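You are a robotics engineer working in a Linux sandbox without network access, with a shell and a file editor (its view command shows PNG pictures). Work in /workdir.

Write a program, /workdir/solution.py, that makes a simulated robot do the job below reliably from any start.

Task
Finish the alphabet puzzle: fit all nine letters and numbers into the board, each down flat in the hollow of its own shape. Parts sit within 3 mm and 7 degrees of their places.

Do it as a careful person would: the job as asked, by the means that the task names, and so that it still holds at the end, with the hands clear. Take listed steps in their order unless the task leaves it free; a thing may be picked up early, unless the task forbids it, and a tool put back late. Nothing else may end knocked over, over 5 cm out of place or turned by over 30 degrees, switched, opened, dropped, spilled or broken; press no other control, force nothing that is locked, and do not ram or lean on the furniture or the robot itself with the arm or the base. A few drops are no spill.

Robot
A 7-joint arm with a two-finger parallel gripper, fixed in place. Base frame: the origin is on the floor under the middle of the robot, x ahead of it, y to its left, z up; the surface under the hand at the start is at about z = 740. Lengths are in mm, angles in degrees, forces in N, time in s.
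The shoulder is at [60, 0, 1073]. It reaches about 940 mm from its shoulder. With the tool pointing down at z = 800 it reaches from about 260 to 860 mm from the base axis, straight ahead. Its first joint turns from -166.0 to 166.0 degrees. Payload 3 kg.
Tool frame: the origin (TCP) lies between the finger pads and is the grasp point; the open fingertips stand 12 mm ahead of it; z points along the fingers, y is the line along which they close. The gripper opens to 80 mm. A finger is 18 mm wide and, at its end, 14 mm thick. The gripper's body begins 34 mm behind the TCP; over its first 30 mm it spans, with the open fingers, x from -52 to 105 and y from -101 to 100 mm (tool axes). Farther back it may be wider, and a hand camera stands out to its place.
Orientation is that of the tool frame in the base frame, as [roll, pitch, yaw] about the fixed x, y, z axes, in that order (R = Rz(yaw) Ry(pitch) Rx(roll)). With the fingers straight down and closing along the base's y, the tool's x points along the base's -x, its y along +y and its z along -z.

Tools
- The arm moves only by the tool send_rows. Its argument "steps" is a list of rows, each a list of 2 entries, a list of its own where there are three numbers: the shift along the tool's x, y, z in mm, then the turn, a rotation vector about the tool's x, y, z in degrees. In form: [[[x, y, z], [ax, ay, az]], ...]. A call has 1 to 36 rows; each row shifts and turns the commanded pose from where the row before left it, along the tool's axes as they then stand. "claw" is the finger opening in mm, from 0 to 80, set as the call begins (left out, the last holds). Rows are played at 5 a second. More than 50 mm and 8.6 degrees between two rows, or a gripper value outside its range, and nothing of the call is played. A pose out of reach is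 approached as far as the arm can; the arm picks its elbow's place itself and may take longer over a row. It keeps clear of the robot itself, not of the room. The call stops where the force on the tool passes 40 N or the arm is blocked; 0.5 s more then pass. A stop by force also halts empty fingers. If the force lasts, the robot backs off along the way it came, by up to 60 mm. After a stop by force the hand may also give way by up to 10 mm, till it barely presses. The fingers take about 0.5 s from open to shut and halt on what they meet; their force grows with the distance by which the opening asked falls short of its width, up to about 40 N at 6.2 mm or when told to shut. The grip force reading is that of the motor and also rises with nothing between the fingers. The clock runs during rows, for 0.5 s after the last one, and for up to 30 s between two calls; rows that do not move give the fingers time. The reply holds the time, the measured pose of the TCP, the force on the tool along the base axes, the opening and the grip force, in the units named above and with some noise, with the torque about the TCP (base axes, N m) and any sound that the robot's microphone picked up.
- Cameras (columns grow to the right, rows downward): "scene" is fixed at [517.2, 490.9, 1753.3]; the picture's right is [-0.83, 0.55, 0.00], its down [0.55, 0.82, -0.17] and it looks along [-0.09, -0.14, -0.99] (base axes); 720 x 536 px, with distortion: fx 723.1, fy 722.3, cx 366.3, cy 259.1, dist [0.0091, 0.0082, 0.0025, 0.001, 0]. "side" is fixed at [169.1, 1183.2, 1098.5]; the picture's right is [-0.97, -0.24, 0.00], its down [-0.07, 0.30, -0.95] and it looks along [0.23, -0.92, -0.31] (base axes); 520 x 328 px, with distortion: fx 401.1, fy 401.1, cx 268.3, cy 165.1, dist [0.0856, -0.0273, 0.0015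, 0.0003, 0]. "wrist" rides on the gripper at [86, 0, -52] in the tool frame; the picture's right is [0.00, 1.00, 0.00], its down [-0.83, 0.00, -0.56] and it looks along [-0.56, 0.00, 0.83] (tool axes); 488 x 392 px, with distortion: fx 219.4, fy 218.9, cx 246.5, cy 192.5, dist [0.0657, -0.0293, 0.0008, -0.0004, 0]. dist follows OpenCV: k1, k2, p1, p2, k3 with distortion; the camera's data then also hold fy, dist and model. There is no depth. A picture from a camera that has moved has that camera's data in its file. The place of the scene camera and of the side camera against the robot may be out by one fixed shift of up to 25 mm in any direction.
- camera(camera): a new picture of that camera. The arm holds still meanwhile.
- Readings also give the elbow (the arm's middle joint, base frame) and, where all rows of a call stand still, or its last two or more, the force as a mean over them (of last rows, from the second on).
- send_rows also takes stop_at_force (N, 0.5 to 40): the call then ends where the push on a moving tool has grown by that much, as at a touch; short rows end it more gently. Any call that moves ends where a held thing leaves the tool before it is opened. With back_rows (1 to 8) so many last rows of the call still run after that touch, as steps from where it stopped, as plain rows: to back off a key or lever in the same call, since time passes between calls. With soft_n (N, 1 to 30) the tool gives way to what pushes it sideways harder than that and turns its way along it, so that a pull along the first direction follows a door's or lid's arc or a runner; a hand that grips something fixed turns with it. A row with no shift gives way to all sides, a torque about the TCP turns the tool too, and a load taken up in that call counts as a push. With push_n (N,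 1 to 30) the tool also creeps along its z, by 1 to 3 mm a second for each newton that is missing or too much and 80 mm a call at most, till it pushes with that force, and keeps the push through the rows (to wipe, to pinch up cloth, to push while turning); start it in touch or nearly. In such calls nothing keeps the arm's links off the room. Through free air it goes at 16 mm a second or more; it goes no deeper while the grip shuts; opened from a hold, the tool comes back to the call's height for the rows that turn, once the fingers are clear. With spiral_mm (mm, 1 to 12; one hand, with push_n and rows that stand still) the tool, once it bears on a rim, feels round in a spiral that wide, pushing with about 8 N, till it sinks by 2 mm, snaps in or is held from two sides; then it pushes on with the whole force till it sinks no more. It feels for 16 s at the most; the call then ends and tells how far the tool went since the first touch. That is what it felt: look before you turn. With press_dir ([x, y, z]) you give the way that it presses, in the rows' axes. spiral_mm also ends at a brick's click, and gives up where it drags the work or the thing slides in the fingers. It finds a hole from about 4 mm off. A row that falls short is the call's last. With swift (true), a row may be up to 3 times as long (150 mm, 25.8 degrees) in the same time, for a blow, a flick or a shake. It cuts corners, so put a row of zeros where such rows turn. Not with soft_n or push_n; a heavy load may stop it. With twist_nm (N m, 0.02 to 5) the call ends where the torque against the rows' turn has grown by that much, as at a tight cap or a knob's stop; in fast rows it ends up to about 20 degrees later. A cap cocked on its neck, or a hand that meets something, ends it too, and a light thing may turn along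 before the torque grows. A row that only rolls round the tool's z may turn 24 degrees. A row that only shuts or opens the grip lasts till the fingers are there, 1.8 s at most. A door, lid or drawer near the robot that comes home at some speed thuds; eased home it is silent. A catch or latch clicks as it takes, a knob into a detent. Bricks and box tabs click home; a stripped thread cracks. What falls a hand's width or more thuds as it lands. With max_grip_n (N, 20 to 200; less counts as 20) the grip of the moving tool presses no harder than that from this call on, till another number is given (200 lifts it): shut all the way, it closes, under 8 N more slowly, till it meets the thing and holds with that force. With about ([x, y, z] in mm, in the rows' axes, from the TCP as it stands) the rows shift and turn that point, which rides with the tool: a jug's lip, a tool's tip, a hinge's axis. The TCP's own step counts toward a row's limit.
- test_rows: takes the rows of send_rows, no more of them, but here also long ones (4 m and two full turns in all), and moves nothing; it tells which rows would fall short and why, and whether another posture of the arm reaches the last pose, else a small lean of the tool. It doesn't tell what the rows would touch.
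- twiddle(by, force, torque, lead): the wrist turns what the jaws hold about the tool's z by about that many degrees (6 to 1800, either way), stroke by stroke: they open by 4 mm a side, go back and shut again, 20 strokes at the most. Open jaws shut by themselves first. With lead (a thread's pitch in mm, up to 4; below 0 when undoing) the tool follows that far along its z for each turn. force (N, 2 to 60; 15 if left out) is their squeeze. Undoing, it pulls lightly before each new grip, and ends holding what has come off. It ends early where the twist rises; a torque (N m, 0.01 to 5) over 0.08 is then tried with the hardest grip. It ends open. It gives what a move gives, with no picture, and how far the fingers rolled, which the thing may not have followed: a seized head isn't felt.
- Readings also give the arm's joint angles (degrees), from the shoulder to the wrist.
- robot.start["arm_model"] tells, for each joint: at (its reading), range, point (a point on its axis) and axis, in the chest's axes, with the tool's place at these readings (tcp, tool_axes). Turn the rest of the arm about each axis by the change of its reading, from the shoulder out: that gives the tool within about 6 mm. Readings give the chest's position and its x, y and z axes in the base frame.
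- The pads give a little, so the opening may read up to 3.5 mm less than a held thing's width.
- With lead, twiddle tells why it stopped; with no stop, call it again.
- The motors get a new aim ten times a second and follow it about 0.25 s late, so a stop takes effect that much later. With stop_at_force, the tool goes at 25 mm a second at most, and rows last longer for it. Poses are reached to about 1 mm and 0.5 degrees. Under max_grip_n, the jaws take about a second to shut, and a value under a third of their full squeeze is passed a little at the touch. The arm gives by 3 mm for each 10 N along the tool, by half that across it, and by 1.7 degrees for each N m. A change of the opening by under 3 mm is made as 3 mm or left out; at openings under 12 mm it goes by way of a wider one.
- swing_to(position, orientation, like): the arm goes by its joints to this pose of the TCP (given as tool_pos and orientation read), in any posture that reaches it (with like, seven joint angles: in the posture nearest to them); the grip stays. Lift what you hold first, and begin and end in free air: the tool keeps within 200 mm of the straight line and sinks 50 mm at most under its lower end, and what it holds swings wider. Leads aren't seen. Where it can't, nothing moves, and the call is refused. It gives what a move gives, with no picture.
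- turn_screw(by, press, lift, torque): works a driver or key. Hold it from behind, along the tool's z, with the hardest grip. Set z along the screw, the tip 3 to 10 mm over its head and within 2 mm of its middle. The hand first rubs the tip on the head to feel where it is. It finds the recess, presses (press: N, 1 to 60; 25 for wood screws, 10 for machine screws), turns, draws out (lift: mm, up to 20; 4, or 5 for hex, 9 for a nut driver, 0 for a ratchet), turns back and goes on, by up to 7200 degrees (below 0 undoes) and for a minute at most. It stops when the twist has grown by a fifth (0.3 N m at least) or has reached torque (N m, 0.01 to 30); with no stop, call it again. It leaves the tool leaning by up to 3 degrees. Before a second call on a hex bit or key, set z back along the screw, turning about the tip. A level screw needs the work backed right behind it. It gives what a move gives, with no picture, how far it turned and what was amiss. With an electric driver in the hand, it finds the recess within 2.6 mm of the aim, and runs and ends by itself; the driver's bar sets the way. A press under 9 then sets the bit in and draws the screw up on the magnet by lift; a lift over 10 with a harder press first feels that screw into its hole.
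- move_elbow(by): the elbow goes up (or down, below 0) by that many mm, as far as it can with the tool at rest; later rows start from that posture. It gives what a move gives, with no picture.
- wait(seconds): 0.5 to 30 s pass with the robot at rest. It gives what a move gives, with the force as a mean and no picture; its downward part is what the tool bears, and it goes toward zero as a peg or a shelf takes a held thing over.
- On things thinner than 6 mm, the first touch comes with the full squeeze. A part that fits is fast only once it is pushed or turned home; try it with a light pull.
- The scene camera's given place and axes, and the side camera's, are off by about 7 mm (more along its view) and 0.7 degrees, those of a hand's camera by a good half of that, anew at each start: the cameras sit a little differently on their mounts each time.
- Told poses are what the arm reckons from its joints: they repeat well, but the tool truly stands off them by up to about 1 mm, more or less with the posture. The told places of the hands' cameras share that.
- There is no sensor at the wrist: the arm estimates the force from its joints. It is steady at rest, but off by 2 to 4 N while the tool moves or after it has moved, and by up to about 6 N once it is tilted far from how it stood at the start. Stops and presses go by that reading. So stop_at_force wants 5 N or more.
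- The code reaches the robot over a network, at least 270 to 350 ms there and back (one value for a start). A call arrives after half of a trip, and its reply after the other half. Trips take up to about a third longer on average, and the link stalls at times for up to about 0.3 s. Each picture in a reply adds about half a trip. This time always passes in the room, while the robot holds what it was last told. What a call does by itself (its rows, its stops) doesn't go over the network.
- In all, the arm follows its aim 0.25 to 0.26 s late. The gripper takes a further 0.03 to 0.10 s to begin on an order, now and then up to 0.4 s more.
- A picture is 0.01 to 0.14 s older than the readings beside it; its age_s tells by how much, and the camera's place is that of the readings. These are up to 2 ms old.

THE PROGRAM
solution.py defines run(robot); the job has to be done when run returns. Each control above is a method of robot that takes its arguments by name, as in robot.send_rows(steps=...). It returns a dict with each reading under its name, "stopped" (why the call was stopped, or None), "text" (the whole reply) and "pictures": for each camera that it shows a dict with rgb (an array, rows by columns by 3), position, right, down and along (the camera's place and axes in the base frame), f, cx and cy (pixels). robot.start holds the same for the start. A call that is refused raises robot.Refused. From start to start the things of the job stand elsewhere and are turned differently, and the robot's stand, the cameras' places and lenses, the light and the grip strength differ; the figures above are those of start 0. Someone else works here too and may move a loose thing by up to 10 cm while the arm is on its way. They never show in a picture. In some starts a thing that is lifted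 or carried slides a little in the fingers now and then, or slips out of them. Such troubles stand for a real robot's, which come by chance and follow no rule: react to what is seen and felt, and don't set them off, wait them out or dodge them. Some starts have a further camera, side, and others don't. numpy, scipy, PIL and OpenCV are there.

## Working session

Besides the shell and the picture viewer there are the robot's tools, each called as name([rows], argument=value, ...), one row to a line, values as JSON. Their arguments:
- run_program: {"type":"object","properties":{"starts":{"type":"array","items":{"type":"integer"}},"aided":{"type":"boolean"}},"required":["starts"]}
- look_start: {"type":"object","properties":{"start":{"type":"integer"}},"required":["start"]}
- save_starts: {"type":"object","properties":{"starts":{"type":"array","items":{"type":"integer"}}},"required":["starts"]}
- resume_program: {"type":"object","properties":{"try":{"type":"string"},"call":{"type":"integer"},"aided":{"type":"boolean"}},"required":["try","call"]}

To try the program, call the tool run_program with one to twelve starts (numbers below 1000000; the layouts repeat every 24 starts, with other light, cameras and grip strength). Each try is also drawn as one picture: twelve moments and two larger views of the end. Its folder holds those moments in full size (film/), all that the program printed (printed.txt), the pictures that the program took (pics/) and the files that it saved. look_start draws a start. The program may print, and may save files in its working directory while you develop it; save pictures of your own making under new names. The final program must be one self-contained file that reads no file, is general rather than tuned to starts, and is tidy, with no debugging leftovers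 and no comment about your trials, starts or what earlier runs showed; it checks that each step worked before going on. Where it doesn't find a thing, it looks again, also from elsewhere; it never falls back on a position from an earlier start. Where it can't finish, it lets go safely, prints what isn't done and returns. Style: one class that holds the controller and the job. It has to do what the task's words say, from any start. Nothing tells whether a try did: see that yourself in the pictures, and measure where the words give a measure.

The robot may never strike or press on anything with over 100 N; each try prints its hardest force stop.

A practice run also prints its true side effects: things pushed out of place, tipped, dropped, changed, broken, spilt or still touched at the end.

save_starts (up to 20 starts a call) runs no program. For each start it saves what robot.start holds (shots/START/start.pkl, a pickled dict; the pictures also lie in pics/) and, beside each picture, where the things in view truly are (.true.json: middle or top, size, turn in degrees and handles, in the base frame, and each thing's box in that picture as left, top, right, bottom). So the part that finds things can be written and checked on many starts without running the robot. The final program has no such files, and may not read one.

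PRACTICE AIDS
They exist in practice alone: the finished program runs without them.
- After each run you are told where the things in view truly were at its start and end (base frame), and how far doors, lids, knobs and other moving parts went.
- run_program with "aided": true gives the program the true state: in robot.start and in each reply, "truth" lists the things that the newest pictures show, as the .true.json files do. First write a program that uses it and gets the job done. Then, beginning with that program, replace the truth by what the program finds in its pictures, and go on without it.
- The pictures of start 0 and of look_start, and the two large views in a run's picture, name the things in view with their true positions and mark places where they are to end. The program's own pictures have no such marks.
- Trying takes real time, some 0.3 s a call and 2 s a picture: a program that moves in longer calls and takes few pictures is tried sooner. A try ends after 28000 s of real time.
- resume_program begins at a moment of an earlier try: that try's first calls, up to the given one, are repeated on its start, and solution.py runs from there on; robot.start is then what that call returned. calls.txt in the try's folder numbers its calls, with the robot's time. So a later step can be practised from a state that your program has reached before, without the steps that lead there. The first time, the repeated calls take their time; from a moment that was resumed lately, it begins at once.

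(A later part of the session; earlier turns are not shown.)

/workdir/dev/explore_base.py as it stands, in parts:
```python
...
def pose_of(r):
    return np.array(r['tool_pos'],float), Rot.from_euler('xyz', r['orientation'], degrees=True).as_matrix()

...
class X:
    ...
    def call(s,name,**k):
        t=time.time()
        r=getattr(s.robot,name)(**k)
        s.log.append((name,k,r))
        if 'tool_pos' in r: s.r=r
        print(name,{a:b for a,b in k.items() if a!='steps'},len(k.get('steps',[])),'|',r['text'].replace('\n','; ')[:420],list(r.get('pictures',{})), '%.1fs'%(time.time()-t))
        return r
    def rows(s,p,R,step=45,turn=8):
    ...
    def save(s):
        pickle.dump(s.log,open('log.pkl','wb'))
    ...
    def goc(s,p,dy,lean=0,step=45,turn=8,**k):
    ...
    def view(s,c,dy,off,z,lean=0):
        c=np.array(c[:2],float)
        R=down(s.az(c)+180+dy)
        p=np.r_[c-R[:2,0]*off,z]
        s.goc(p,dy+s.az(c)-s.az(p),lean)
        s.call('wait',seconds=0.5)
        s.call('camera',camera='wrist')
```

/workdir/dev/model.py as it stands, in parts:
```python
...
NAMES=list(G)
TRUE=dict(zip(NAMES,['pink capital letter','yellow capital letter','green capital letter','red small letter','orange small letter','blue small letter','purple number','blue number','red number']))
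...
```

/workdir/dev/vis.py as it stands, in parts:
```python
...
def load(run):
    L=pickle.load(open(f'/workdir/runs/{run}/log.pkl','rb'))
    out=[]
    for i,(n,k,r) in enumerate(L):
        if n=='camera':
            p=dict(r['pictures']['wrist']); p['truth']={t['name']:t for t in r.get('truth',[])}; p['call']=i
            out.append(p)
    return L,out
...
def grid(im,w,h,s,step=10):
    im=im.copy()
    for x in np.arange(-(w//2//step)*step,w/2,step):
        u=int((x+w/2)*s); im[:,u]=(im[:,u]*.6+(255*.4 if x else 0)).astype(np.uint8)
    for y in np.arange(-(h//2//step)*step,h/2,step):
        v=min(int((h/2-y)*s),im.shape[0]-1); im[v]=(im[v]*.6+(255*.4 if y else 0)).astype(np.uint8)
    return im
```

View /tmp/a.png

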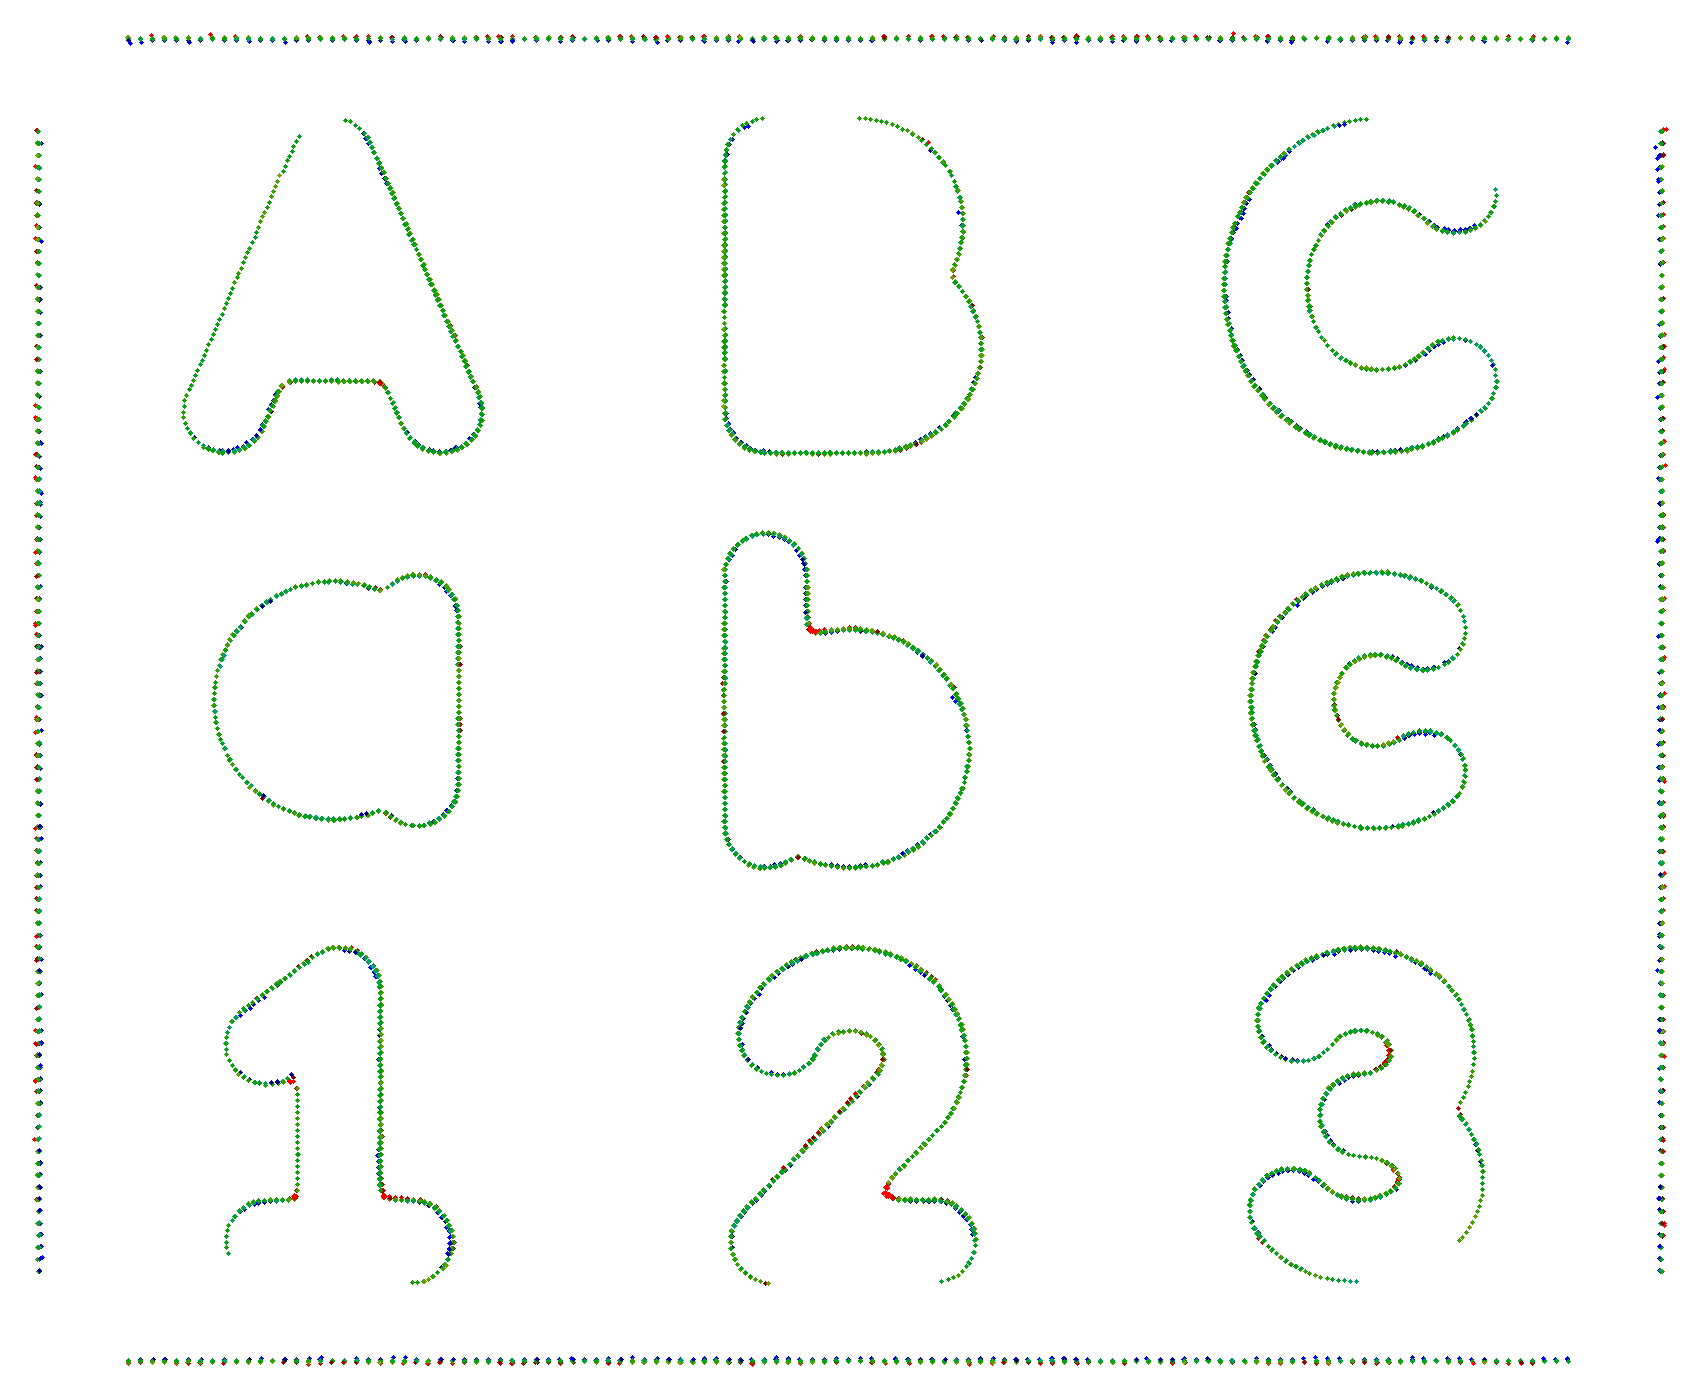

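```bash
cd /workdir/dev; cat > core.py <<'EOF'
from types import SimpleNamespace

import cv2
import numpy as np
from scipy import ndimage
from scipy.spatial.transform import Rotation

GLYPHS = {
    "A": ("pink", (-86, 69), [[(-18, -21), (0, 21), (18, -21)], [(-12.9, -9), (12.9, -9)]]),
    "B": ("yellow", (0.5, 69), [[(-14.5, -21), (-14.5, 21), (0.5, 10.5, 11, 10.5, 90, -90), (-14.5, 0),
                                 (2.5, -10.5, 12, 10.5, 90, -90), (-14.5, -21)]]),
    "C": ("green", (85, 69), [[(3, 0, 19, 21, 48, 312)]]),
    "a": ("red", (-85.5, 0), [[(-0.5, 0, 13, 13, 0, 360)], [(13.5, -14), (13.5, 14)]]),
    "b": ("orange", (-0.5, 0), [[(0.5, -8, 13, 13, 0, 360)], [(-13.5, -21), (-13.5, 21)]]),
    "c": ("blue", (84.5, 0), [[(3, 0, 14, 14.5, 55, 305)]]),
    "1": ("purple", (-85, -69), [[(-12, 12), (0, 21), (0, -21)], [(-12, -21), (12, -21)]]),
    "2": ("blue", (0.5, -69), [[(-0.5, 9.5, 12.5, 11.5, 160, -45), (-13.5, -21), (13.5, -21)]]),
    "3": ("red", (86, -69), [[(-1, 10.5, 12, 10.5, 150, -90), (-1, -10.5, 13.5, 10.5, 90, -150)]]),
}
COLOURS = {"pink": (333, 17, 0.30), "red": (0, 11, 0.48), "orange": (20, 9, 0.64), "yellow": (46, 9, 0.60),
           "green": (125, 40, 0.25), "blue": (226, 14, 0.52), "purple": (275, 26, 0.28)}
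STROKE, HEIGHT, FILLET, PLAY = 6.0, 18.0, 1.2, 0.9
GRID, SPAN = 0.25, 45.0


class Core:
    def __init__(self):
        self.shapes = {name: self.make_shape(name) for name in GLYPHS}

    @staticmethod
    def frame(position=(0, 0, 0), turn=(0, 0, 0)):
        T = np.eye(4)
        T[:3, :3] = Rotation.from_rotvec(turn, degrees=True).as_matrix()
        T[:3, 3] = position
        return T

    @staticmethod
    def apply(T, points):
        return points @ T[:3, :3].T + T[:3, 3]

    @staticmethod
    def twist(T):
        return np.r_[T[:3, 3], Rotation.from_matrix(T[:3, :3]).as_rotvec(degrees=True)]

    def make_shape(self, name):
        colour, cell, strokes = GLYPHS[name]
        axis = np.arange(-SPAN, SPAN + GRID / 2, GRID)
        x, y = np.meshgrid(axis, axis)
        field = np.full(x.shape, np.inf)
        for stroke in strokes:
            points = []
            for part in stroke:
                if len(part) == 2:
                    points.append(part)
                else:
                    t = np.radians(np.linspace(part[4], part[5], 40))
                    points += zip(part[0] + part[2] * np.cos(t), part[1] + part[3] * np.sin(t))
            for (ax, ay), (bx, by) in zip(points, points[1:]):
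                dx, dy = bx - ax, by - ay
                t = np.clip(((x - ax) * dx + (y - ay) * dy) / (dx * dx + dy * dy + 1e-9), 0, 1)
                field = np.minimum(field, np.hypot(x - ax - t * dx, y - ay - t * dy) - STROKE)
        solid = ndimage.binary_fill_holes(field < 0)
        depth = ndimage.distance_transform_edt(solid) * GRID
        shape = SimpleNamespace(name=name, colour=colour, cell=np.array([*cell, 0.0]), strokes=field,
                                field=np.where(depth > 2, -depth, field))
        shape.centre = np.array([x[field < 0].mean(), y[field < 0].mean()])
        shape.rim, shape.normals = self.outline(shape, 0)
        shape.hollow, shape.hollow_normals = self.outline(shape, PLAY)
        return shape

    @staticmethod
    def distance(shape, points):
        index = [(points[..., 1] + SPAN) / GRID, (points[..., 0] + SPAN) / GRID]
        beyond = np.maximum(np.abs(points[..., :2]).max(-1) - SPAN, 0)
        return ndimage.map_coordinates(shape.field, index, order=1, mode="nearest") + beyond

    def outline(self, shape, offset):
        contours, _ = cv2.findContours((shape.field < offset).astype(np.uint8), cv2.RETR_EXTERNAL, cv2.CHAIN_APPROX_NONE)
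        points = max(contours, key=len)[::3, 0] * GRID - SPAN
        for _ in range(2):
            slope = np.stack([self.distance(shape, points + e) - self.distance(shape, points - e)
                              for e in 0.3 * np.eye(2)], 1) / 0.6
            size = np.linalg.norm(slope, axis=1)
            normals = slope / size[:, None]
            points = points - normals * (self.distance(shape, points) - offset)[:, None]
        pad = ((0, 0), (0, 1))
        return np.pad(points[size > 0.95], pad), np.pad(normals[size > 0.95], pad)

    def make_view(self, picture):
        told = np.eye(4)
        told[:3, :3] = Rotation.from_matrix(np.c_[picture["right"], picture["down"], picture["along"]]).as_matrix()
        told[:3, 3] = picture["position"]
        rgb = picture["rgb"].astype(np.float32)
        return SimpleNamespace(told=told, pose=told, rgb=rgb, hsv=cv2.cvtColor(cv2.GaussianBlur(rgb, (0, 0), 0.6) / 255, cv2.COLOR_RGB2HSV),
                               focal=np.array([picture["f"], picture.get("fy", picture["f"])]),
                               middle=np.array([picture["cx"], picture["cy"]]),
                               dist=picture.get("dist", np.zeros(5)), masks={}, opening=None)

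    @staticmethod
    def pixels(view, points):
        depth = np.maximum(points[..., 2], 1)
        x, y = np.clip(points[..., 0] / depth, -1.6, 1.6), np.clip(points[..., 1] / depth, -1.6, 1.6)
        k1, k2, p1, p2, k3 = view.dist
        r2 = x * x + y * y
        s2 = np.minimum(r2, 2.3)
        gain = 1 + s2 * (k1 + s2 * (k2 + s2 * k3))
        return np.stack([x * gain + 2 * p1 * x * y + p2 * (r2 + 2 * x * x),
                         y * gain + p1 * (r2 + 2 * y * y) + 2 * p2 * x * y], -1) * view.focal + view.middle

    @staticmethod
    def sample(image, uv, how=cv2.INTER_LINEAR):
        uv = uv.astype(np.float32)
        return cv2.remap(image, uv[..., 0], uv[..., 1], how)

    @staticmethod
    def colour_mask(view, colour):
        if colour not in view.masks:
            hue, width, least = COLOURS[colour]
            off = np.abs((view.hsv[..., 0] - hue + 180) % 360 - 180)
            view.masks[colour] = (np.clip((1.25 - off / width) * 2, 0, 1) * np.clip((view.hsv[..., 1] - least) / 0.12 + 0.5, 0, 1)
                                  * np.clip(view.hsv[..., 2] / 0.04 - 1, 0, 1))
        return view.masks[colour]

    def silhouette(self, shape, eye):
        sight = eye - shape.rim - [0, 0, HEIGHT / 2]
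        for _ in range(2):
            slope = np.arctan(-(sight * shape.normals).sum(1) / (sight[:, 2] + 1e-9))
            normals = shape.normals * np.cos(slope)[:, None] + np.outer(np.sin(slope), [0, 0, 1])
            points = shape.rim + FILLET * (normals - shape.normals)
            points[:, 2] += np.where(slope > 0, HEIGHT - FILLET, FILLET)
            sight = eye - points
        beside = points + 1.2 * normals
        levels = np.linspace(FILLET, HEIGHT - FILLET, 16)
        ray = beside[:, None] + (eye - beside)[:, None] * ((levels - beside[:, 2:]) / (eye[2] - beside[:, 2:] + 1e-9))[..., None]
        free = self.distance(shape, ray).min(1) > 0.6
        return points[free], normals[free]

    def search_lines(self, view, T, points, normals, span):
        C = np.linalg.inv(view.pose) @ T
        seen = self.apply(C, points)
        uv = self.pixels(view, seen)
        across = normals @ C[:3, :3].T
        along = np.cross(across, seen)
        tangent = self.pixels(view, seen + 0.1 * along / np.linalg.norm(along, axis=1)[:, None]) - uv
        n = np.c_[tangent[:, 1], -tangent[:, 0]] / (np.linalg.norm(tangent, axis=1)[:, None] + 1e-12)
        gain = ((self.pixels(view, seen + 0.1 * across) - uv) * n).sum(1) * 10
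        size = np.array(view.rgb.shape[1::-1])
        inside = (seen[:, 2] > 20) & (uv > 4).all(1) & (uv < size - 5).all(1)
        return uv, n * np.sign(gain)[:, None], np.abs(gain), inside

    @staticmethod
    def summit(score, steps):
        best = np.clip(score.argmax(1), 1, len(steps) - 2)
        a, b, c = (score[np.arange(len(score)), best + k] for k in (-1, 0, 1))
        shift = np.clip(0.5 * (a - c) / np.minimum(a - 2 * b + c, -1e-9), -1, 1)
        return steps[best] + shift * (steps[1] - steps[0]), np.where((b >= a) & (b >= c), b, 0)

    def piece_edges(self, view, shape, T, span):
        eye = self.apply(np.linalg.inv(T), view.pose[:3, 3])
        points, normals = self.silhouette(shape, eye)
        uv, n, gain, inside = self.search_lines(view, T, points, normals, span)
        points, uv, n, gain = points[inside], uv[inside], n[inside], gain[inside]
        if len(points) < 5:
            return None
        steps = np.arange(-span, span + 0.1, 0.5)
        line = lambda shift: uv[:, None] + n[:, None] * (steps + shift)[:, None]
        mask = self.colour_mask(view, shape.colour)
        step = np.maximum(self.sample(mask, line(-1.5)), self.sample(mask, line(-2.5))) - self.sample(mask, line(2))
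        contrast = np.linalg.norm(self.sample(view.rgb, line(0.5), cv2.INTER_CUBIC) - self.sample(view.rgb, line(-0.5), cv2.INTER_CUBIC), axis=2)
        coarse = (np.maximum(step, 0) * np.sqrt(contrast)).argmax(1)
        near = np.abs(steps - steps[coarse, None]) <= 1
        offset, strength = self.summit(contrast * near, steps)
        found = (step[np.arange(len(step)), coarse] > 0.4) & (strength > 6)
        return SimpleNamespace(view=view, points=points[found], uv=(uv + n * offset[:, None])[found], n=n[found],
                               gain=gain[found], sought=len(points), weight=np.ones(found.sum()))

    def misfit(self, edges, T, camera=None):
        C = np.linalg.inv(edges.view.pose if camera is None else camera) @ T
        return ((self.pixels(edges.view, self.apply(C, edges.points)) - edges.uv) * edges.n).sum(1)

    @staticmethod
    def solve(residuals, x, spread, scale):
        for _ in range(4):
            r = residuals(x)
            J = np.stack([(residuals(x + 0.01 * e) - r) / 0.01 for e in np.eye(len(x))], 1)
            w = 1 / (1 + (r / scale) ** 2) / (2 * scale) ** 2
            x = x - np.linalg.solve(J.T @ (J * w[:, None]) + np.diag(spread ** -2.0), J.T @ (w * r) + x / spread ** 2)
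        return x

    def fit(self, finder, views, start, spread, spans):
        x, spread = np.zeros(6), np.array(spread, float)
        moved = lambda x: start @ self.frame(x[:3], x[3:])
        for span in spans:
            sets = [e for e in (finder(view, moved(x), span) for view in views) if e]
            if sum(len(e.points) for e in sets) < 12:
                return SimpleNamespace(pose=start, support=0.0, count=0, sets=[])
            x = self.solve(lambda x: np.concatenate([self.misfit(e, moved(x)) for e in sets]), x, spread, span / 5)
        errors = np.concatenate([self.misfit(e, moved(x)) for e in sets])
        count = (np.abs(errors) < 0.8).sum()
        return SimpleNamespace(pose=moved(x), support=count / sum(e.sought for e in sets), count=count, sets=sets, errors=errors)
EOF
cat > fitpieces.py <<'EOF'
import core
from core import *
from model import load, TRUE, NAMES, pickle
np.set_printoptions(precision=2,suppress=True,linewidth=200)
L,P=load('005_start1'); _,_,d,B=pickle.load(open('ba2.pkl','rb'))
K=Core(); rows=[]; tiles=[]
for i,n in enumerate(NAMES):
    sh=K.shapes[n]; V=[K.make_view(p) for p in P[44+8*i:52+8*i]]
    for v in V: v.pose=v.told@K.frame(d[:3],d[3:])
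    t=P[44+8*i]['truth'][TRUE[n]]; T=K.frame([*t['centre'][:2],744.4],[0,0,t['yaw']])
    fd=lambda v,T,s:K.piece_edges(v,sh,T,s)
    f=K.fit(fd,V,T,[10,10,3,.01,.01,20],(8,5,3,2))
    print(n,K.twist(np.linalg.inv(T)@f.pose),'%.2f'%f.support,'mad %.2f'%np.median(abs(f.errors)))
    for v in V:
        g=K.fit(fd,[v],f.pose,[10,10,.01,.01,.01,20],(3,2,2))
        h=K.fit(fd,[v],f.pose,[10,10,10,10,10,20],(3,2,2))
        if not g.count: continue
        c=K.frame([0,0,9]); dl=lambda q:K.twist(np.linalg.inv(f.pose@c)@q.pose@c)
        print('    ',dl(g),'%.2f'%g.support,dl(h),'%.2f'%h.support)
        e=g.sets[0]; r=K.misfit(e,g.pose)/e.gain
        eye=K.apply(np.linalg.inv(g.pose),v.pose[:3,3]); s=eye-e.points; 
        top=e.points[:,2]>9; sphi=(e.points[:,2]-np.where(top,HEIGHT-FILLET,FILLET))/FILLET
        rows.append(np.c_[np.full(len(r),i),r,top,sphi])
        if len(tiles)<2*(i+1):
            u0=e.uv.mean(0).astype(int)-75; S=4
            im=cv2.warpAffine(v.rgb[...,::-1].astype(np.uint8),np.float32([[S,0,-S*u0[0]],[0,S,-S*u0[1]]]),(600,600),flags=cv2.INTER_CUBIC)
            for q,rr in zip(e.uv,K.misfit(e,g.pose)): cv2.circle(im,tuple(((q-u0)*S).round().astype(int)),1,(255,255,255) if abs(rr)<.8 else (0,0,0),-1)
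            tiles.append(im)
R=np.concatenate(rows)
for lo,hi in zip(np.arange(-1,1,.2),np.arange(-.8,1.1,.2)):
    m=(R[:,3]>lo)&(R[:,3]<hi)
    print('sinphi %.1f'%lo,m.sum(),'model-minus-seen mm %.2f'%np.median(R[m,1]),[float(np.median(R[m&(R[:,0]==i),1]).round(2)) for i in range(9)])
cv2.imwrite('/tmp/a.png',cv2.resize(np.vstack([np.hstack(tiles[i*4:i*4+4]) for i in range(4)]),None,fx=.8,fy=.8,interpolation=cv2.INTER_AREA))
EOF
python3 fitpieces.py 2>&1 | grep -v Warn
```

```text
  return _methods._mean(a, axis=axis, dtype=dtype,
  ret = ret.dtype.type(ret / rcount)
A [-0.   -0.34  0.39 -0.   -0.    0.06] 0.90 mad 0.32
     [-0.1   0.27  0.   -0.    0.    0.02] 0.99 [-0.11  0.46  0.72  1.62  0.07 -0.  ] 0.99
     [ 0.06 -0.21 -0.    0.    0.    0.25] 0.77 [ 0.07 -1.16 -1.55 -1.08  0.06  0.37] 0.83
     [ 0.07 -0.09  0.    0.   -0.   -0.01] 0.85 [ 0.11 -0.05  0.3   0.68  0.   -0.09] 0.85
     [-0.08 -0.18 -0.    0.    0.    0.2 ] 0.93 [-0.44 -0.38 -0.5   1.28  1.14 -0.63] 0.97
     [ 0.08  0.04  0.   -0.    0.   -0.02] 0.97 [ 0.06  0.04  0.16 -0.39  0.12  0.02] 0.97
     [-0.24  0.18 -0.   -0.    0.    0.01] 0.97 [-0.42  0.51 -0.52 -0.44  0.92  0.29] 1.00
     [-0.02 -0.07 -0.    0.    0.    0.01] 1.00 [ 0.01 -0.06 -0.06  0.32  0.22  0.02] 1.00
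     [ 0.02 -0.35 -0.   -0.   -0.    0.18] 0.90 [ 0.69 -0.03 -1.    0.61 -1.11  0.48] 0.99
B [ 0.08 -0.26  0.3  -0.    0.   -0.09] 0.85 mad 0.33
     [-0.04  0.13 -0.   -0.   -0.   -0.03] 0.99 [-0.04  0.11 -0.14 -0.55 -0.17 -0.04] 0.99
     [ 0.21 -0.28 -0.   -0.    0.    0.01] 0.95 [ 0.41 -0.25 -0.32  0.03  1.58  0.14] 1.00
     [-0.15 -0.27  0.    0.   -0.   -0.18] 0.97 [-0.09 -0.31  0.37 -0.51 -1.05 -0.1 ] 0.97
     [ 0.07  0.38 -0.   -0.   -0.   -0.12] 0.91 [ 0.02  0.59 -0.26 -0.33 -0.59 -0.2 ] 0.93
     [ 0.05  0.05  0.   -0.    0.    0.11] 0.95 [ 0.09  0.08  0.3  -0.63  0.11  0.29] 0.94
     [-0.09 -0.05 -0.   -0.   -0.   -0.09] 0.85 [-0.15  0.06  0.27 -0.81 -2.7   0.6 ] 0.90
     [ 0.    0.04  0.   -0.    0.   -0.09] 1.00 [-0.07  0.09  0.23  0.79  1.69 -0.18] 0.99
     [ 0.03 -0.2  -0.    0.    0.    0.07] 0.59 [ 0.07 -0.17 -0.05  1.02  0.77 -0.11] 0.59
C [ 0.49  0.34  0.03 -0.    0.    0.09] 0.81 mad 0.29
     [-0.11 -0.04 -0.    0.   -0.   -0.23] 0.90 [-0.14 -0.03 -0.17  0.41 -0.08 -0.08] 0.90
     [ 0.14 -0.26 -0.   -0.   -0.    1.81] 0.67 [-0.65  0.37 -0.85  0.46 -0.19 -0.02] 0.74
     [-0.05  0.02 -0.   -0.    0.    0.01] 0.89 [-0.04  0.01 -0.27  0.02  0.07  0.12] 0.89
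     [ 0.2   0.36 -0.   -0.    0.   -0.73] 0.75 [ 0.46  1.09 -1.1   0.99 -0.08  0.38] 0.79
     [ 0.02 -0.04 -0.   -0.    0.    0.22] 0.89 [-0.   -0.02 -0.13 -0.16  0.25 -0.08] 0.89
     [ 0.35 -0.11 -0.   -0.    0.   -0.12] 0.88 [ 0.57 -0.14 -0.34 -0.57  0.2  -0.51] 0.91
     [-0.01  0.05 -0.   -0.    0.   -0.12] 0.97 [-0.03  0.04 -0.1  -0.35  0.06 -0.17] 0.97
     [-0.02 -0.25 -0.    0.    0.    0.41] 0.80 [-0.31 -0.79 -0.92 -0.34  0.06 -0.37] 0.89
a [-0.61 -0.42 -0.18  0.    0.   -0.02] 0.83 mad 0.33
     [ 0.14 -0.2   0.    0.    0.   -0.01] 0.98 [-0.02 -0.16  0.24  0.3   1.86 -0.26] 0.98
     [-0.15 -0.28 -0.    0.   -0.   -0.27] 0.89 [-0.01 -1.11 -1.06 -0.23  0.69 -0.38] 0.93
     [0.   0.14 0.   0.   0.   0.06] 1.00 [0.01 0.16 0.05 0.32 0.09 0.07] 0.99
     [ 0.08  0.08 -0.   -0.    0.    0.04] 0.99 [ 0.63  0.07 -0.47 -0.    1.34  0.01] 1.00
     [-0.09  0.05  0.    0.   -0.    0.28] 0.95 [-0.1   0.03  0.19  0.7  -0.47  0.31] 0.98
     [ 0.07  0.6  -0.   -0.   -0.    0.04] 0.96 [ 0.11  0.77  0.07 -2.88 -1.   -0.58] 0.99
     [ 0.07 -0.11 -0.   -0.   -0.    0.13] 0.80 [ 0.05  0.07 -0.47  1.64 -0.2   0.08] 0.84
     [-0.44  0.01 -0.   -0.   -0.   -0.3 ] 0.77 [-1.28  0.63 -1.42 -0.96  0.51  0.41] 0.92
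b [ 0.18  0.13  0.1   0.   -0.   -0.05] 0.75 mad 0.31
     [ 0.    0.04 -0.    0.    0.   -0.02] 0.99 [ 0.03 -0.01 -0.21 -0.95  0.26 -0.07] 1.00
     [ 0.34 -0.16 -0.   -0.   -0.    0.1 ] 0.46 [ 0.91 -0.38 -1.05 -1.12  0.04 -0.58] 0.50
     [-0.2  -0.13  0.   -0.    0.    0.34] 0.72 [-0.11 -0.03  0.31 -1.45 -0.33  0.68] 0.78
     [-0.   -0.22 -0.    0.    0.    0.34] 0.73 [-0.1  -0.75 -0.55  0.58  0.48  0.29] 0.79
     [ 0.13 -0.26  0.   -0.    0.    0.18] 0.87 [ 0.15 -0.28  0.07 -0.28  0.2   0.18] 0.87
     [-0.15  0.04 -0.    0.   -0.    0.32] 0.82 [-1.22 -0.28 -1.21  0.83  0.43 -0.35] 0.90
     [-0.04  0.13  0.   -0.   -0.   -0.08] 0.97 [-0.01  0.09  0.08 -0.51 -0.53 -0.07] 0.96
     [ 0.05  0.37 -0.   -0.   -0.   -0.28] 0.85 [-0.12  0.45 -0.37 -2.38  1.89  0.37] 0.96
c [-0.2   0.28  0.11 -0.    0.   -0.01] 0.77 mad 0.40
     [ 0.08  0.11 -0.    0.   -0.   -0.07] 0.79 [ 0.06  0.14 -0.32  0.65 -0.24  0.69] 0.86
     [ 0.24  0.26 -0.   -0.   -0.   -3.59] 0.81 [-0.16  1.27 -1.66  0.9  -1.08 -0.51] 0.91
     [-0.26 -0.07 -0.    0.    0.    0.42] 0.84 [-0.38  0.03 -0.36  0.59  0.24 -0.18] 0.83
     [-0.44  0.01 -0.   -0.   -0.   -0.43] 0.85 [-1.13  0.05 -0.82 -0.65 -0.52  0.12] 0.88
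     [ 0.11 -0.19 -0.   -0.    0.   -0.19] 0.94 [ 0.1  -0.22 -0.18 -0.39  0.05 -0.24] 0.94
     [-0.04 -0.31 -0.    0.   -0.    0.36] 0.85 [-0.12 -1.05 -1.16  0.08 -0.52 -0.07] 0.97
     [-0.01  0.08 -0.   -0.   -0.    0.63] 0.64 [ 0.17  0.06 -0.37 -0.42 -1.95  0.28] 0.75
     [ 0.43 -0.1  -0.   -0.    0.    2.34] 0.76 [ 1.01 -0.08 -1.03 -1.17  1.18 -1.15] 0.93
1 [-0.29  0.07  0.05 -0.   -0.   -0.03] 0.78 mad 0.32
     [-0.23 -0.07 -0.   -0.    0.    0.1 ] 0.74 [-0.31 -0.12 -0.28 -1.86  0.11  0.52] 0.74
     [-0.26 -0.32 -0.   -0.   -0.    0.02] 0.74 [-1.   -0.44 -1.06 -1.78  0.59  1.11] 0.77
     [ 0.04  0.11  0.    0.   -0.   -0.13] 0.94 [ 0.07  0.04  0.45 -0.59 -0.8   0.02] 0.95
     [-0.03 -0.07 -0.   -0.    0.    0.76] 0.76 [-0.84  0.47 -1.25  1.19  0.97 -0.38] 0.82
     [-0.03 -0.05  0.    0.   -0.    0.02] 0.87 [-0.04 -0.04  0.06  0.53 -0.23  0.12] 0.85
     [-0.11  0.01 -0.   -0.   -0.    0.4 ] 0.80 [ 0.26  0.41 -0.66  0.18 -1.68  0.19] 0.77
     [ 0.1   0.02  0.   -0.   -0.    0.02] 0.84 [ 0.09  0.04  0.11  0.15 -0.14 -0.  ] 0.86
     [ 0.15 -0.18 -0.    0.    0.    0.81] 0.81 [ 1.1  -1.01 -1.67 -1.43  0.75 -0.52] 0.93
2 [ 0.2  -0.17  0.05  0.    0.    0.04] 0.73 mad 0.38
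     [ 0.26 -0.08 -0.    0.    0.   -0.1 ] 0.70 [ 0.39 -0.01 -0.25  0.81 -1.    0.06] 0.76
     [ 0.01 -0.06 -0.    0.    0.    0.69] 0.81 [ 0.77 -0.64 -1.07 -1.04  0.81 -0.35] 0.90
     [-0.03 -0.11 -0.    0.    0.    0.09] 0.78 [ 0.15 -0.24 -0.55 -0.54  0.89 -0.17] 0.84
     [-0.01  0.28 -0.   -0.    0.   -0.49] 0.81 [ 0.48  0.54 -0.49  0.42  1.61  0.03] 0.87
     [-0.05  0.03  0.    0.    0.   -0.03] 0.93 [-0.05  0.03  0.08  0.31  0.11 -0.04] 0.94
     [-0.27  0.22 -0.   -0.   -0.    0.53] 0.89 [-0.86  0.61 -0.83  0.54 -0.57 -0.2 ] 0.94
     [ 0.19 -0.07 -0.    0.   -0.    0.03] 0.76 [ 0.21 -0.04 -0.03  0.81 -0.8  -0.09] 0.79
     [-0.27 -0.02 -0.    0.   -0.    0.24] 0.75 [-0.86 -0.17 -0.88  0.16 -0.34  0.04] 0.84
3 [ 0.39 -0.89 -0.07 -0.    0.   -0.14] 0.65 mad 0.40
     [-0.02 -0.07 -0.    0.   -0.    0.17] 0.65 [-0.02 -0.41 -0.54 -0.03 -0.46  0.11] 0.67
     [ 0.34 -0.4  -0.    0.    0.    0.65] 0.76 [ 0.53 -1.32 -1.04 -1.01  0.52  0.16] 0.82
     [ 0.02  0.06 -0.    0.   -0.    0.54] 0.62 [-0.33 -0.35 -0.77 -0.66 -1.73  0.81] 0.58
     [-0.62 -0.3  -0.    0.   -0.   -1.24] 0.85 [-1.47 -1.41 -1.46 -1.23 -1.25  0.93] 0.90
     [ 0.08 -0.08  0.    0.    0.    0.01] 0.68 [ 0.12 -0.05  0.18  0.73  0.2  -0.27] 0.68
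     [-0.45  0.18 -0.   -0.   -0.    0.1 ] 0.78 [-0.93  0.26 -0.83  0.56 -0.78 -0.07] 0.89
     [ 0.09  0.13  0.    0.    0.   -0.02] 0.80 [ 0.03  0.14  0.12  0.16  0.45 -0.01] 0.83
     [-0.06  0.06 -0.   -0.    0.   -1.05] 0.64 [ 0.75  0.65 -1.43  0.36 -0.84  0.19] 0.65
sinphi -1.0 0 model-minus-seen mm nan [nan, nan, nan, nan, nan, nan, nan, nan, nan]
sinphi -0.8 136 model-minus-seen mm 0.34 [0.28, nan, 0.45, nan, 0.41, 0.3, 0.31, 0.61, 0.26]
sinphi -0.6 1243 model-minus-seen mm 0.19 [0.09, 0.11, 0.21, 0.22, 0.15, 0.15, 0.27, 0.32, 0.15]
sinphi -0.4 997 model-minus-seen mm 0.11 [0.09, 0.12, 0.08, 0.16, 0.16, 0.05, 0.23, 0.11, 0.16]
sinphi -0.2 1549 model-minus-seen mm 0.06 [0.02, 0.07, 0.03, 0.02, 0.03, 0.14, 0.03, 0.08, 0.43]
sinphi -0.0 2742 model-minus-seen mm -0.03 [-0.05, -0.05, -0.03, -0.01, -0.04, -0.02, -0.03, -0.01, -0.04]
sinphi 0.2 3209 model-minus-seen mm 0.00 [-0.03, -0.04, 0.02, -0.0, -0.01, 0.04, 0.02, 0.02, -0.0]
sinphi 0.4 1666 model-minus-seen mm 0.12 [0.1, 0.01, 0.13, 0.18, 0.09, 0.18, 0.1, 0.24, 0.13]
sinphi 0.6 1829 model-minus-seen mm 0.22 [0.19, 0.25, 0.15, 0.26, 0.23, 0.34, 0.22, 0.15, 0.24]
sinphi 0.8 49 model-minus-seen mm 0.09 [nan, nan, nan, nan, nan, nan, nan, nan, 0.09]
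```

View /tmp/a.png

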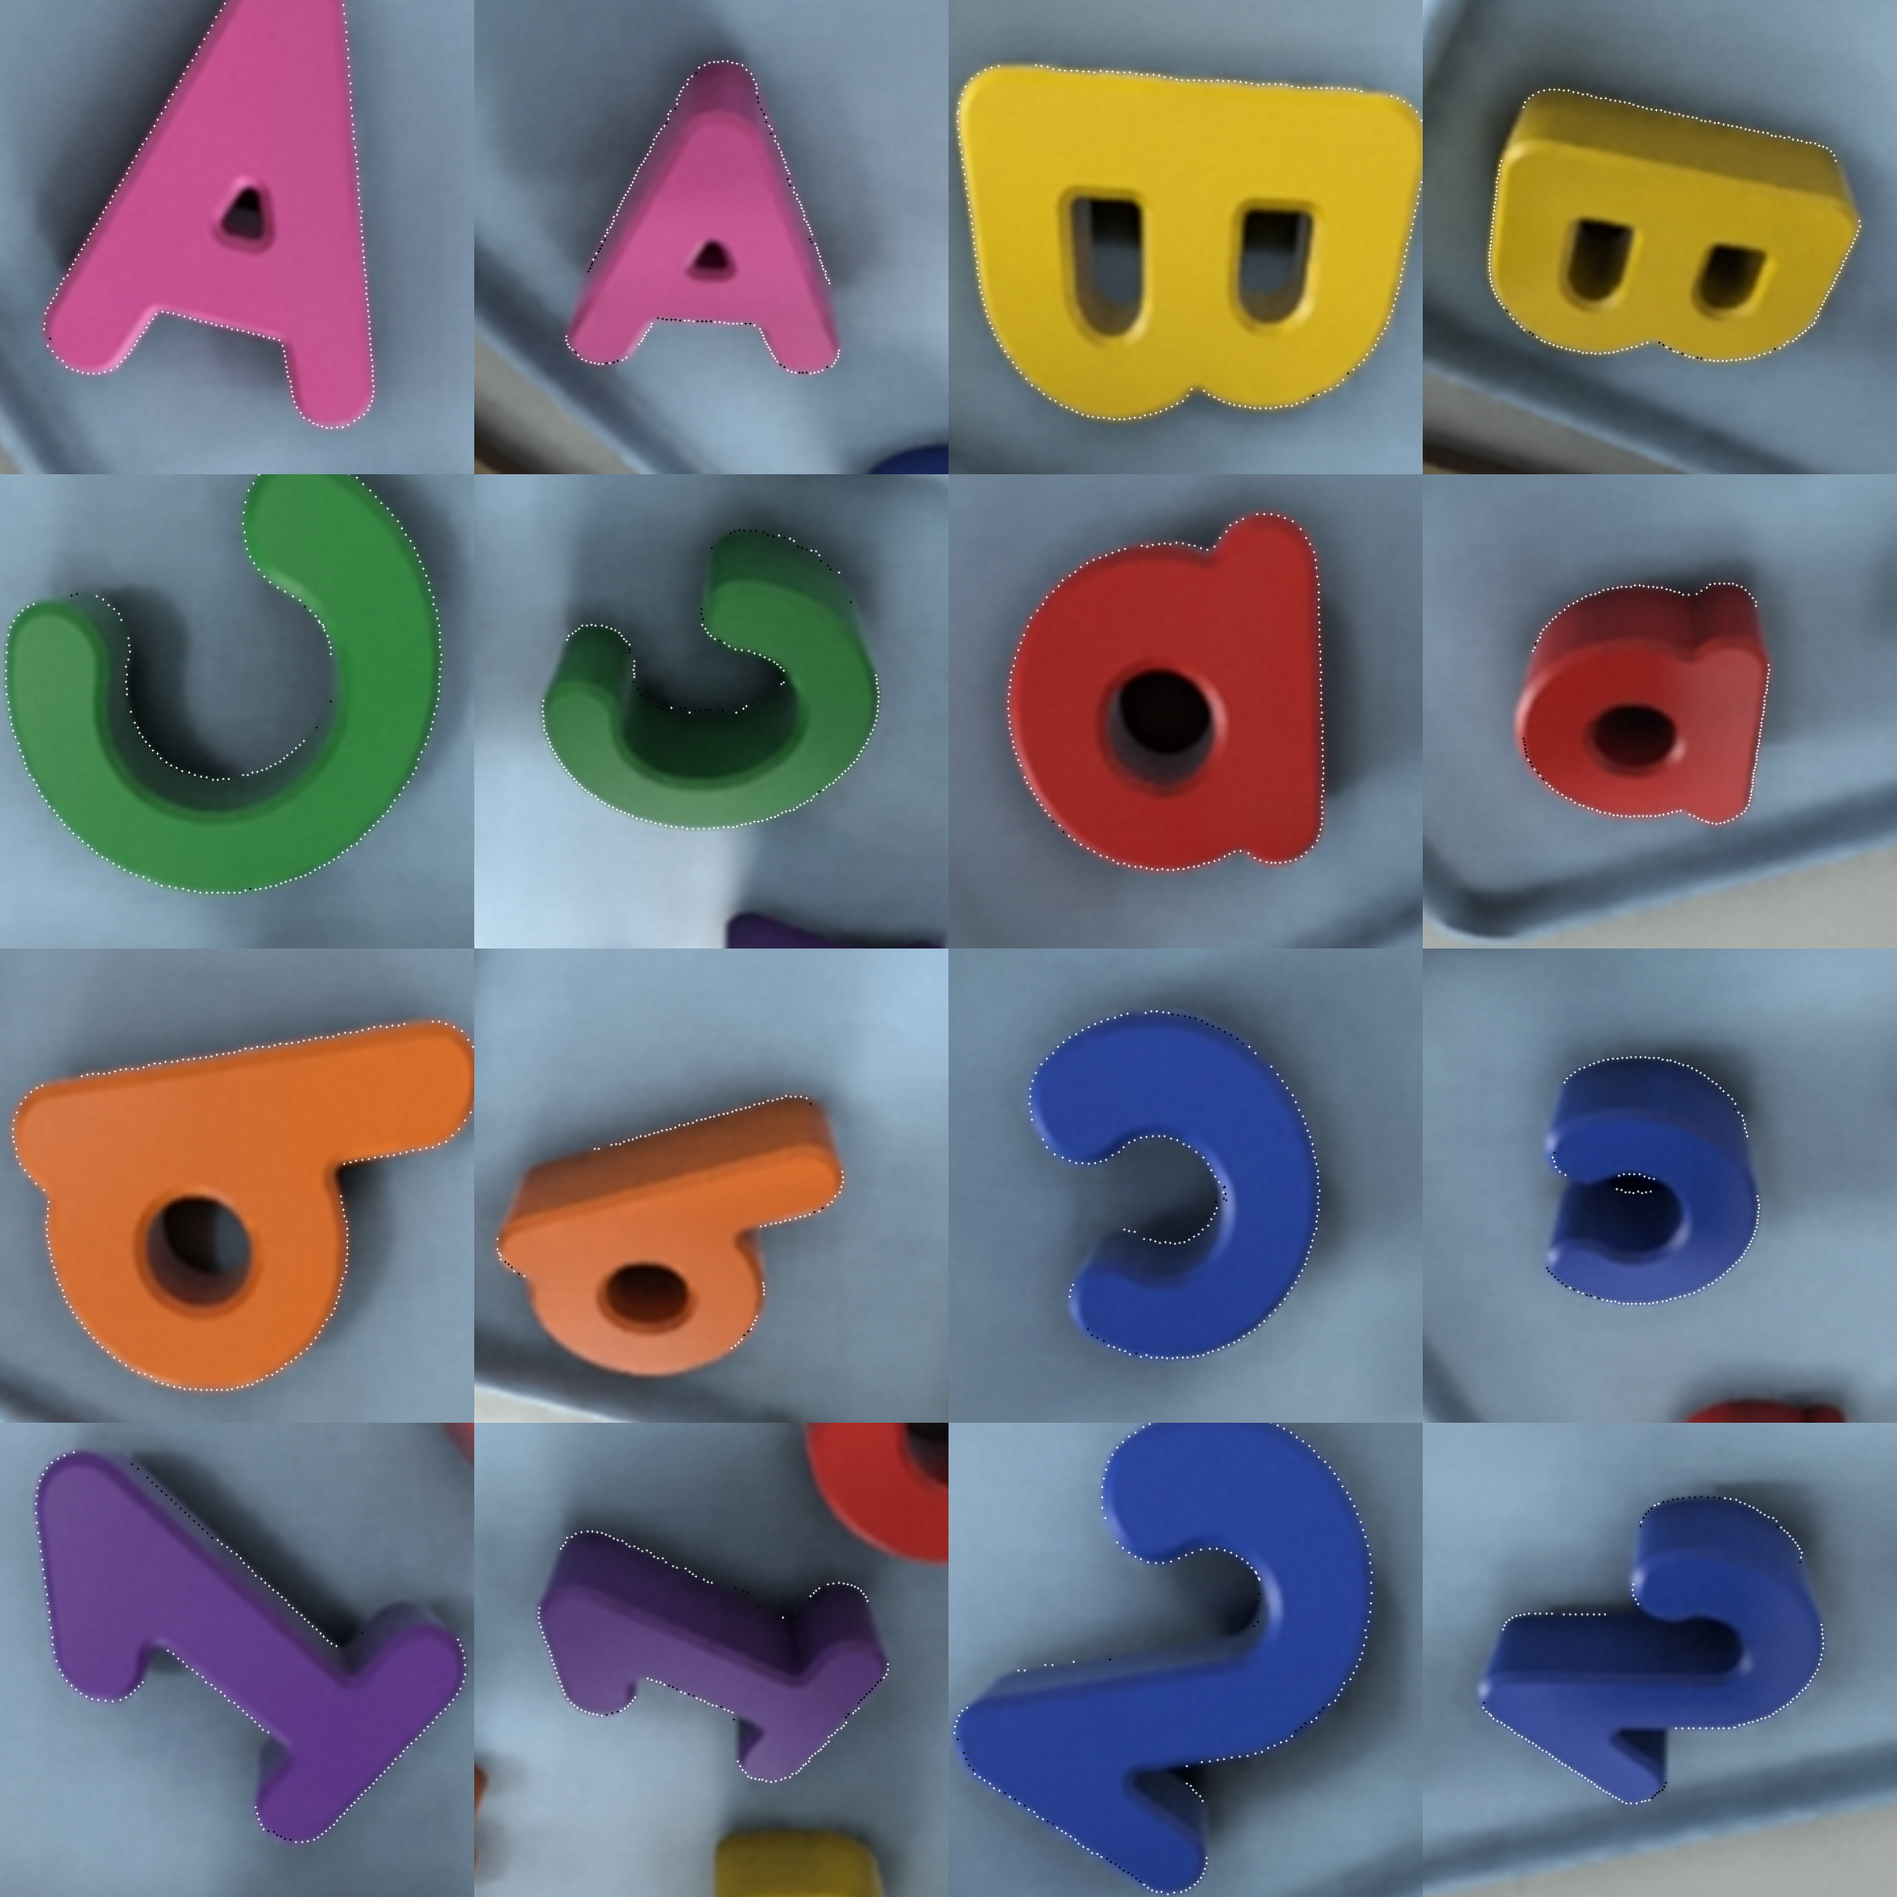

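```bash
cd /workdir/dev; cat > fing.py <<'EOF'
from core import *
from model import load, pickle, grid
L,P=load('005_start1'); _,_,d,B=pickle.load(open('ba2.pkl','rb'))
K=Core(); r=L[0][2]; am=r['arm_model']
T=np.eye(4); T[:3,:3]=np.array(am['tool_axes']).T; T[:3,3]=r['tool_pos']
v0=K.make_view(r['pictures']['wrist']); M=np.linalg.inv(T)@v0.told@K.frame(d[:3],d[3:]); print(M)
ims=[]
for p in (P[69],P[116]):
    v=K.make_view(p); s=12
    y,z=np.meshgrid((np.arange(140*s)+.5)/s-70,(np.arange(60*s)+.5)/s-40)
    X=np.stack([np.full_like(y,9),y,z],-1)
    im=K.sample(v.rgb,K.pixels(v,K.apply(np.linalg.inv(M),X)),cv2.INTER_CUBIC)
    im=(255*(im.clip(0,255)/255)**.6).astype(np.uint8)[...,::-1]
    ims.append(grid(im,140,60,s))
cv2.imwrite('/tmp/a.png',np.vstack(ims))
EOF
python3 fing.py
cd /workdir; cat dev/explore_base.py > solution.py; cat >> solution.py <<'EOF'
def run(robot):
    x=X(robot)
    th={t['name']:t for t in robot.start['truth']}
    b=np.array(th['puzzle board']['centre'],float)
    rng=np.random.default_rng(0)
    Z=[[0,0,0],[0,0,0]]
    try:
        for p,dy in (([b[0],b[1]],0),([b[0]+60,b[1]+60],100),([b[0]-60,b[1]],-70)):
            x.goc(np.r_[p,830],dy)
            x.call('wait',seconds=1)
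            for i in range(8):
                x.call('send_rows',steps=[[list(rng.uniform(-.6,.6,2))+[0],[0,0,rng.uniform(-.5,.5)]]])
            for i in range(2):
                x.call('send_rows',steps=[Z])
            for i in range(4):
                x.call('send_rows',steps=[[[0,0,2],[0,0,0]]])
            for i in range(2):
                x.call('send_rows',steps=[[[0,0,1],[0,0,0]]]*8)
            for i in range(2):
                x.call('send_rows',steps=[[[0,0,1],[0,0,0]]]*8,stop_at_force=6)
            x.call('send_rows',steps=[[[0,0,-40],[0,0,0]]])
            x.call('move_elbow',by=150)
        az=np.radians(x.az(b))
        for dy,lean in ((0,0),(180,0),(180,15),(180,30),(90,0)):
            x.goc(np.r_[b[:2],850],dy,lean)
            x.call('move_elbow',by=150)
            p0,R0=pose_of(x.r)
            for rr in range(770,890,10):
                p=np.array([60+rr*np.cos(az),rr*np.sin(az),764])
                r=x.call('test_rows',steps=[[(R0.T@(p-p0)).tolist(),[0,0,0]]])
                print('TEST',dy,lean,rr,r['text'])
                if 'short' in r['text']: break
        x.goc(np.r_[b[:2],850],180,28)
        for rr in (800,840,855,865):
            x.goc([60+rr*np.cos(az),rr*np.sin(az),800],180,28)
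            x.call('camera',camera='side')
    finally:
        x.save()
EOF
```

```text
[[  0.    -0.83  -0.56  86.53]
 [  1.     0.    -0.     4.27]
 [  0.    -0.56   0.83 -54.81]
 [  0.     0.     0.     1.  ]]
```

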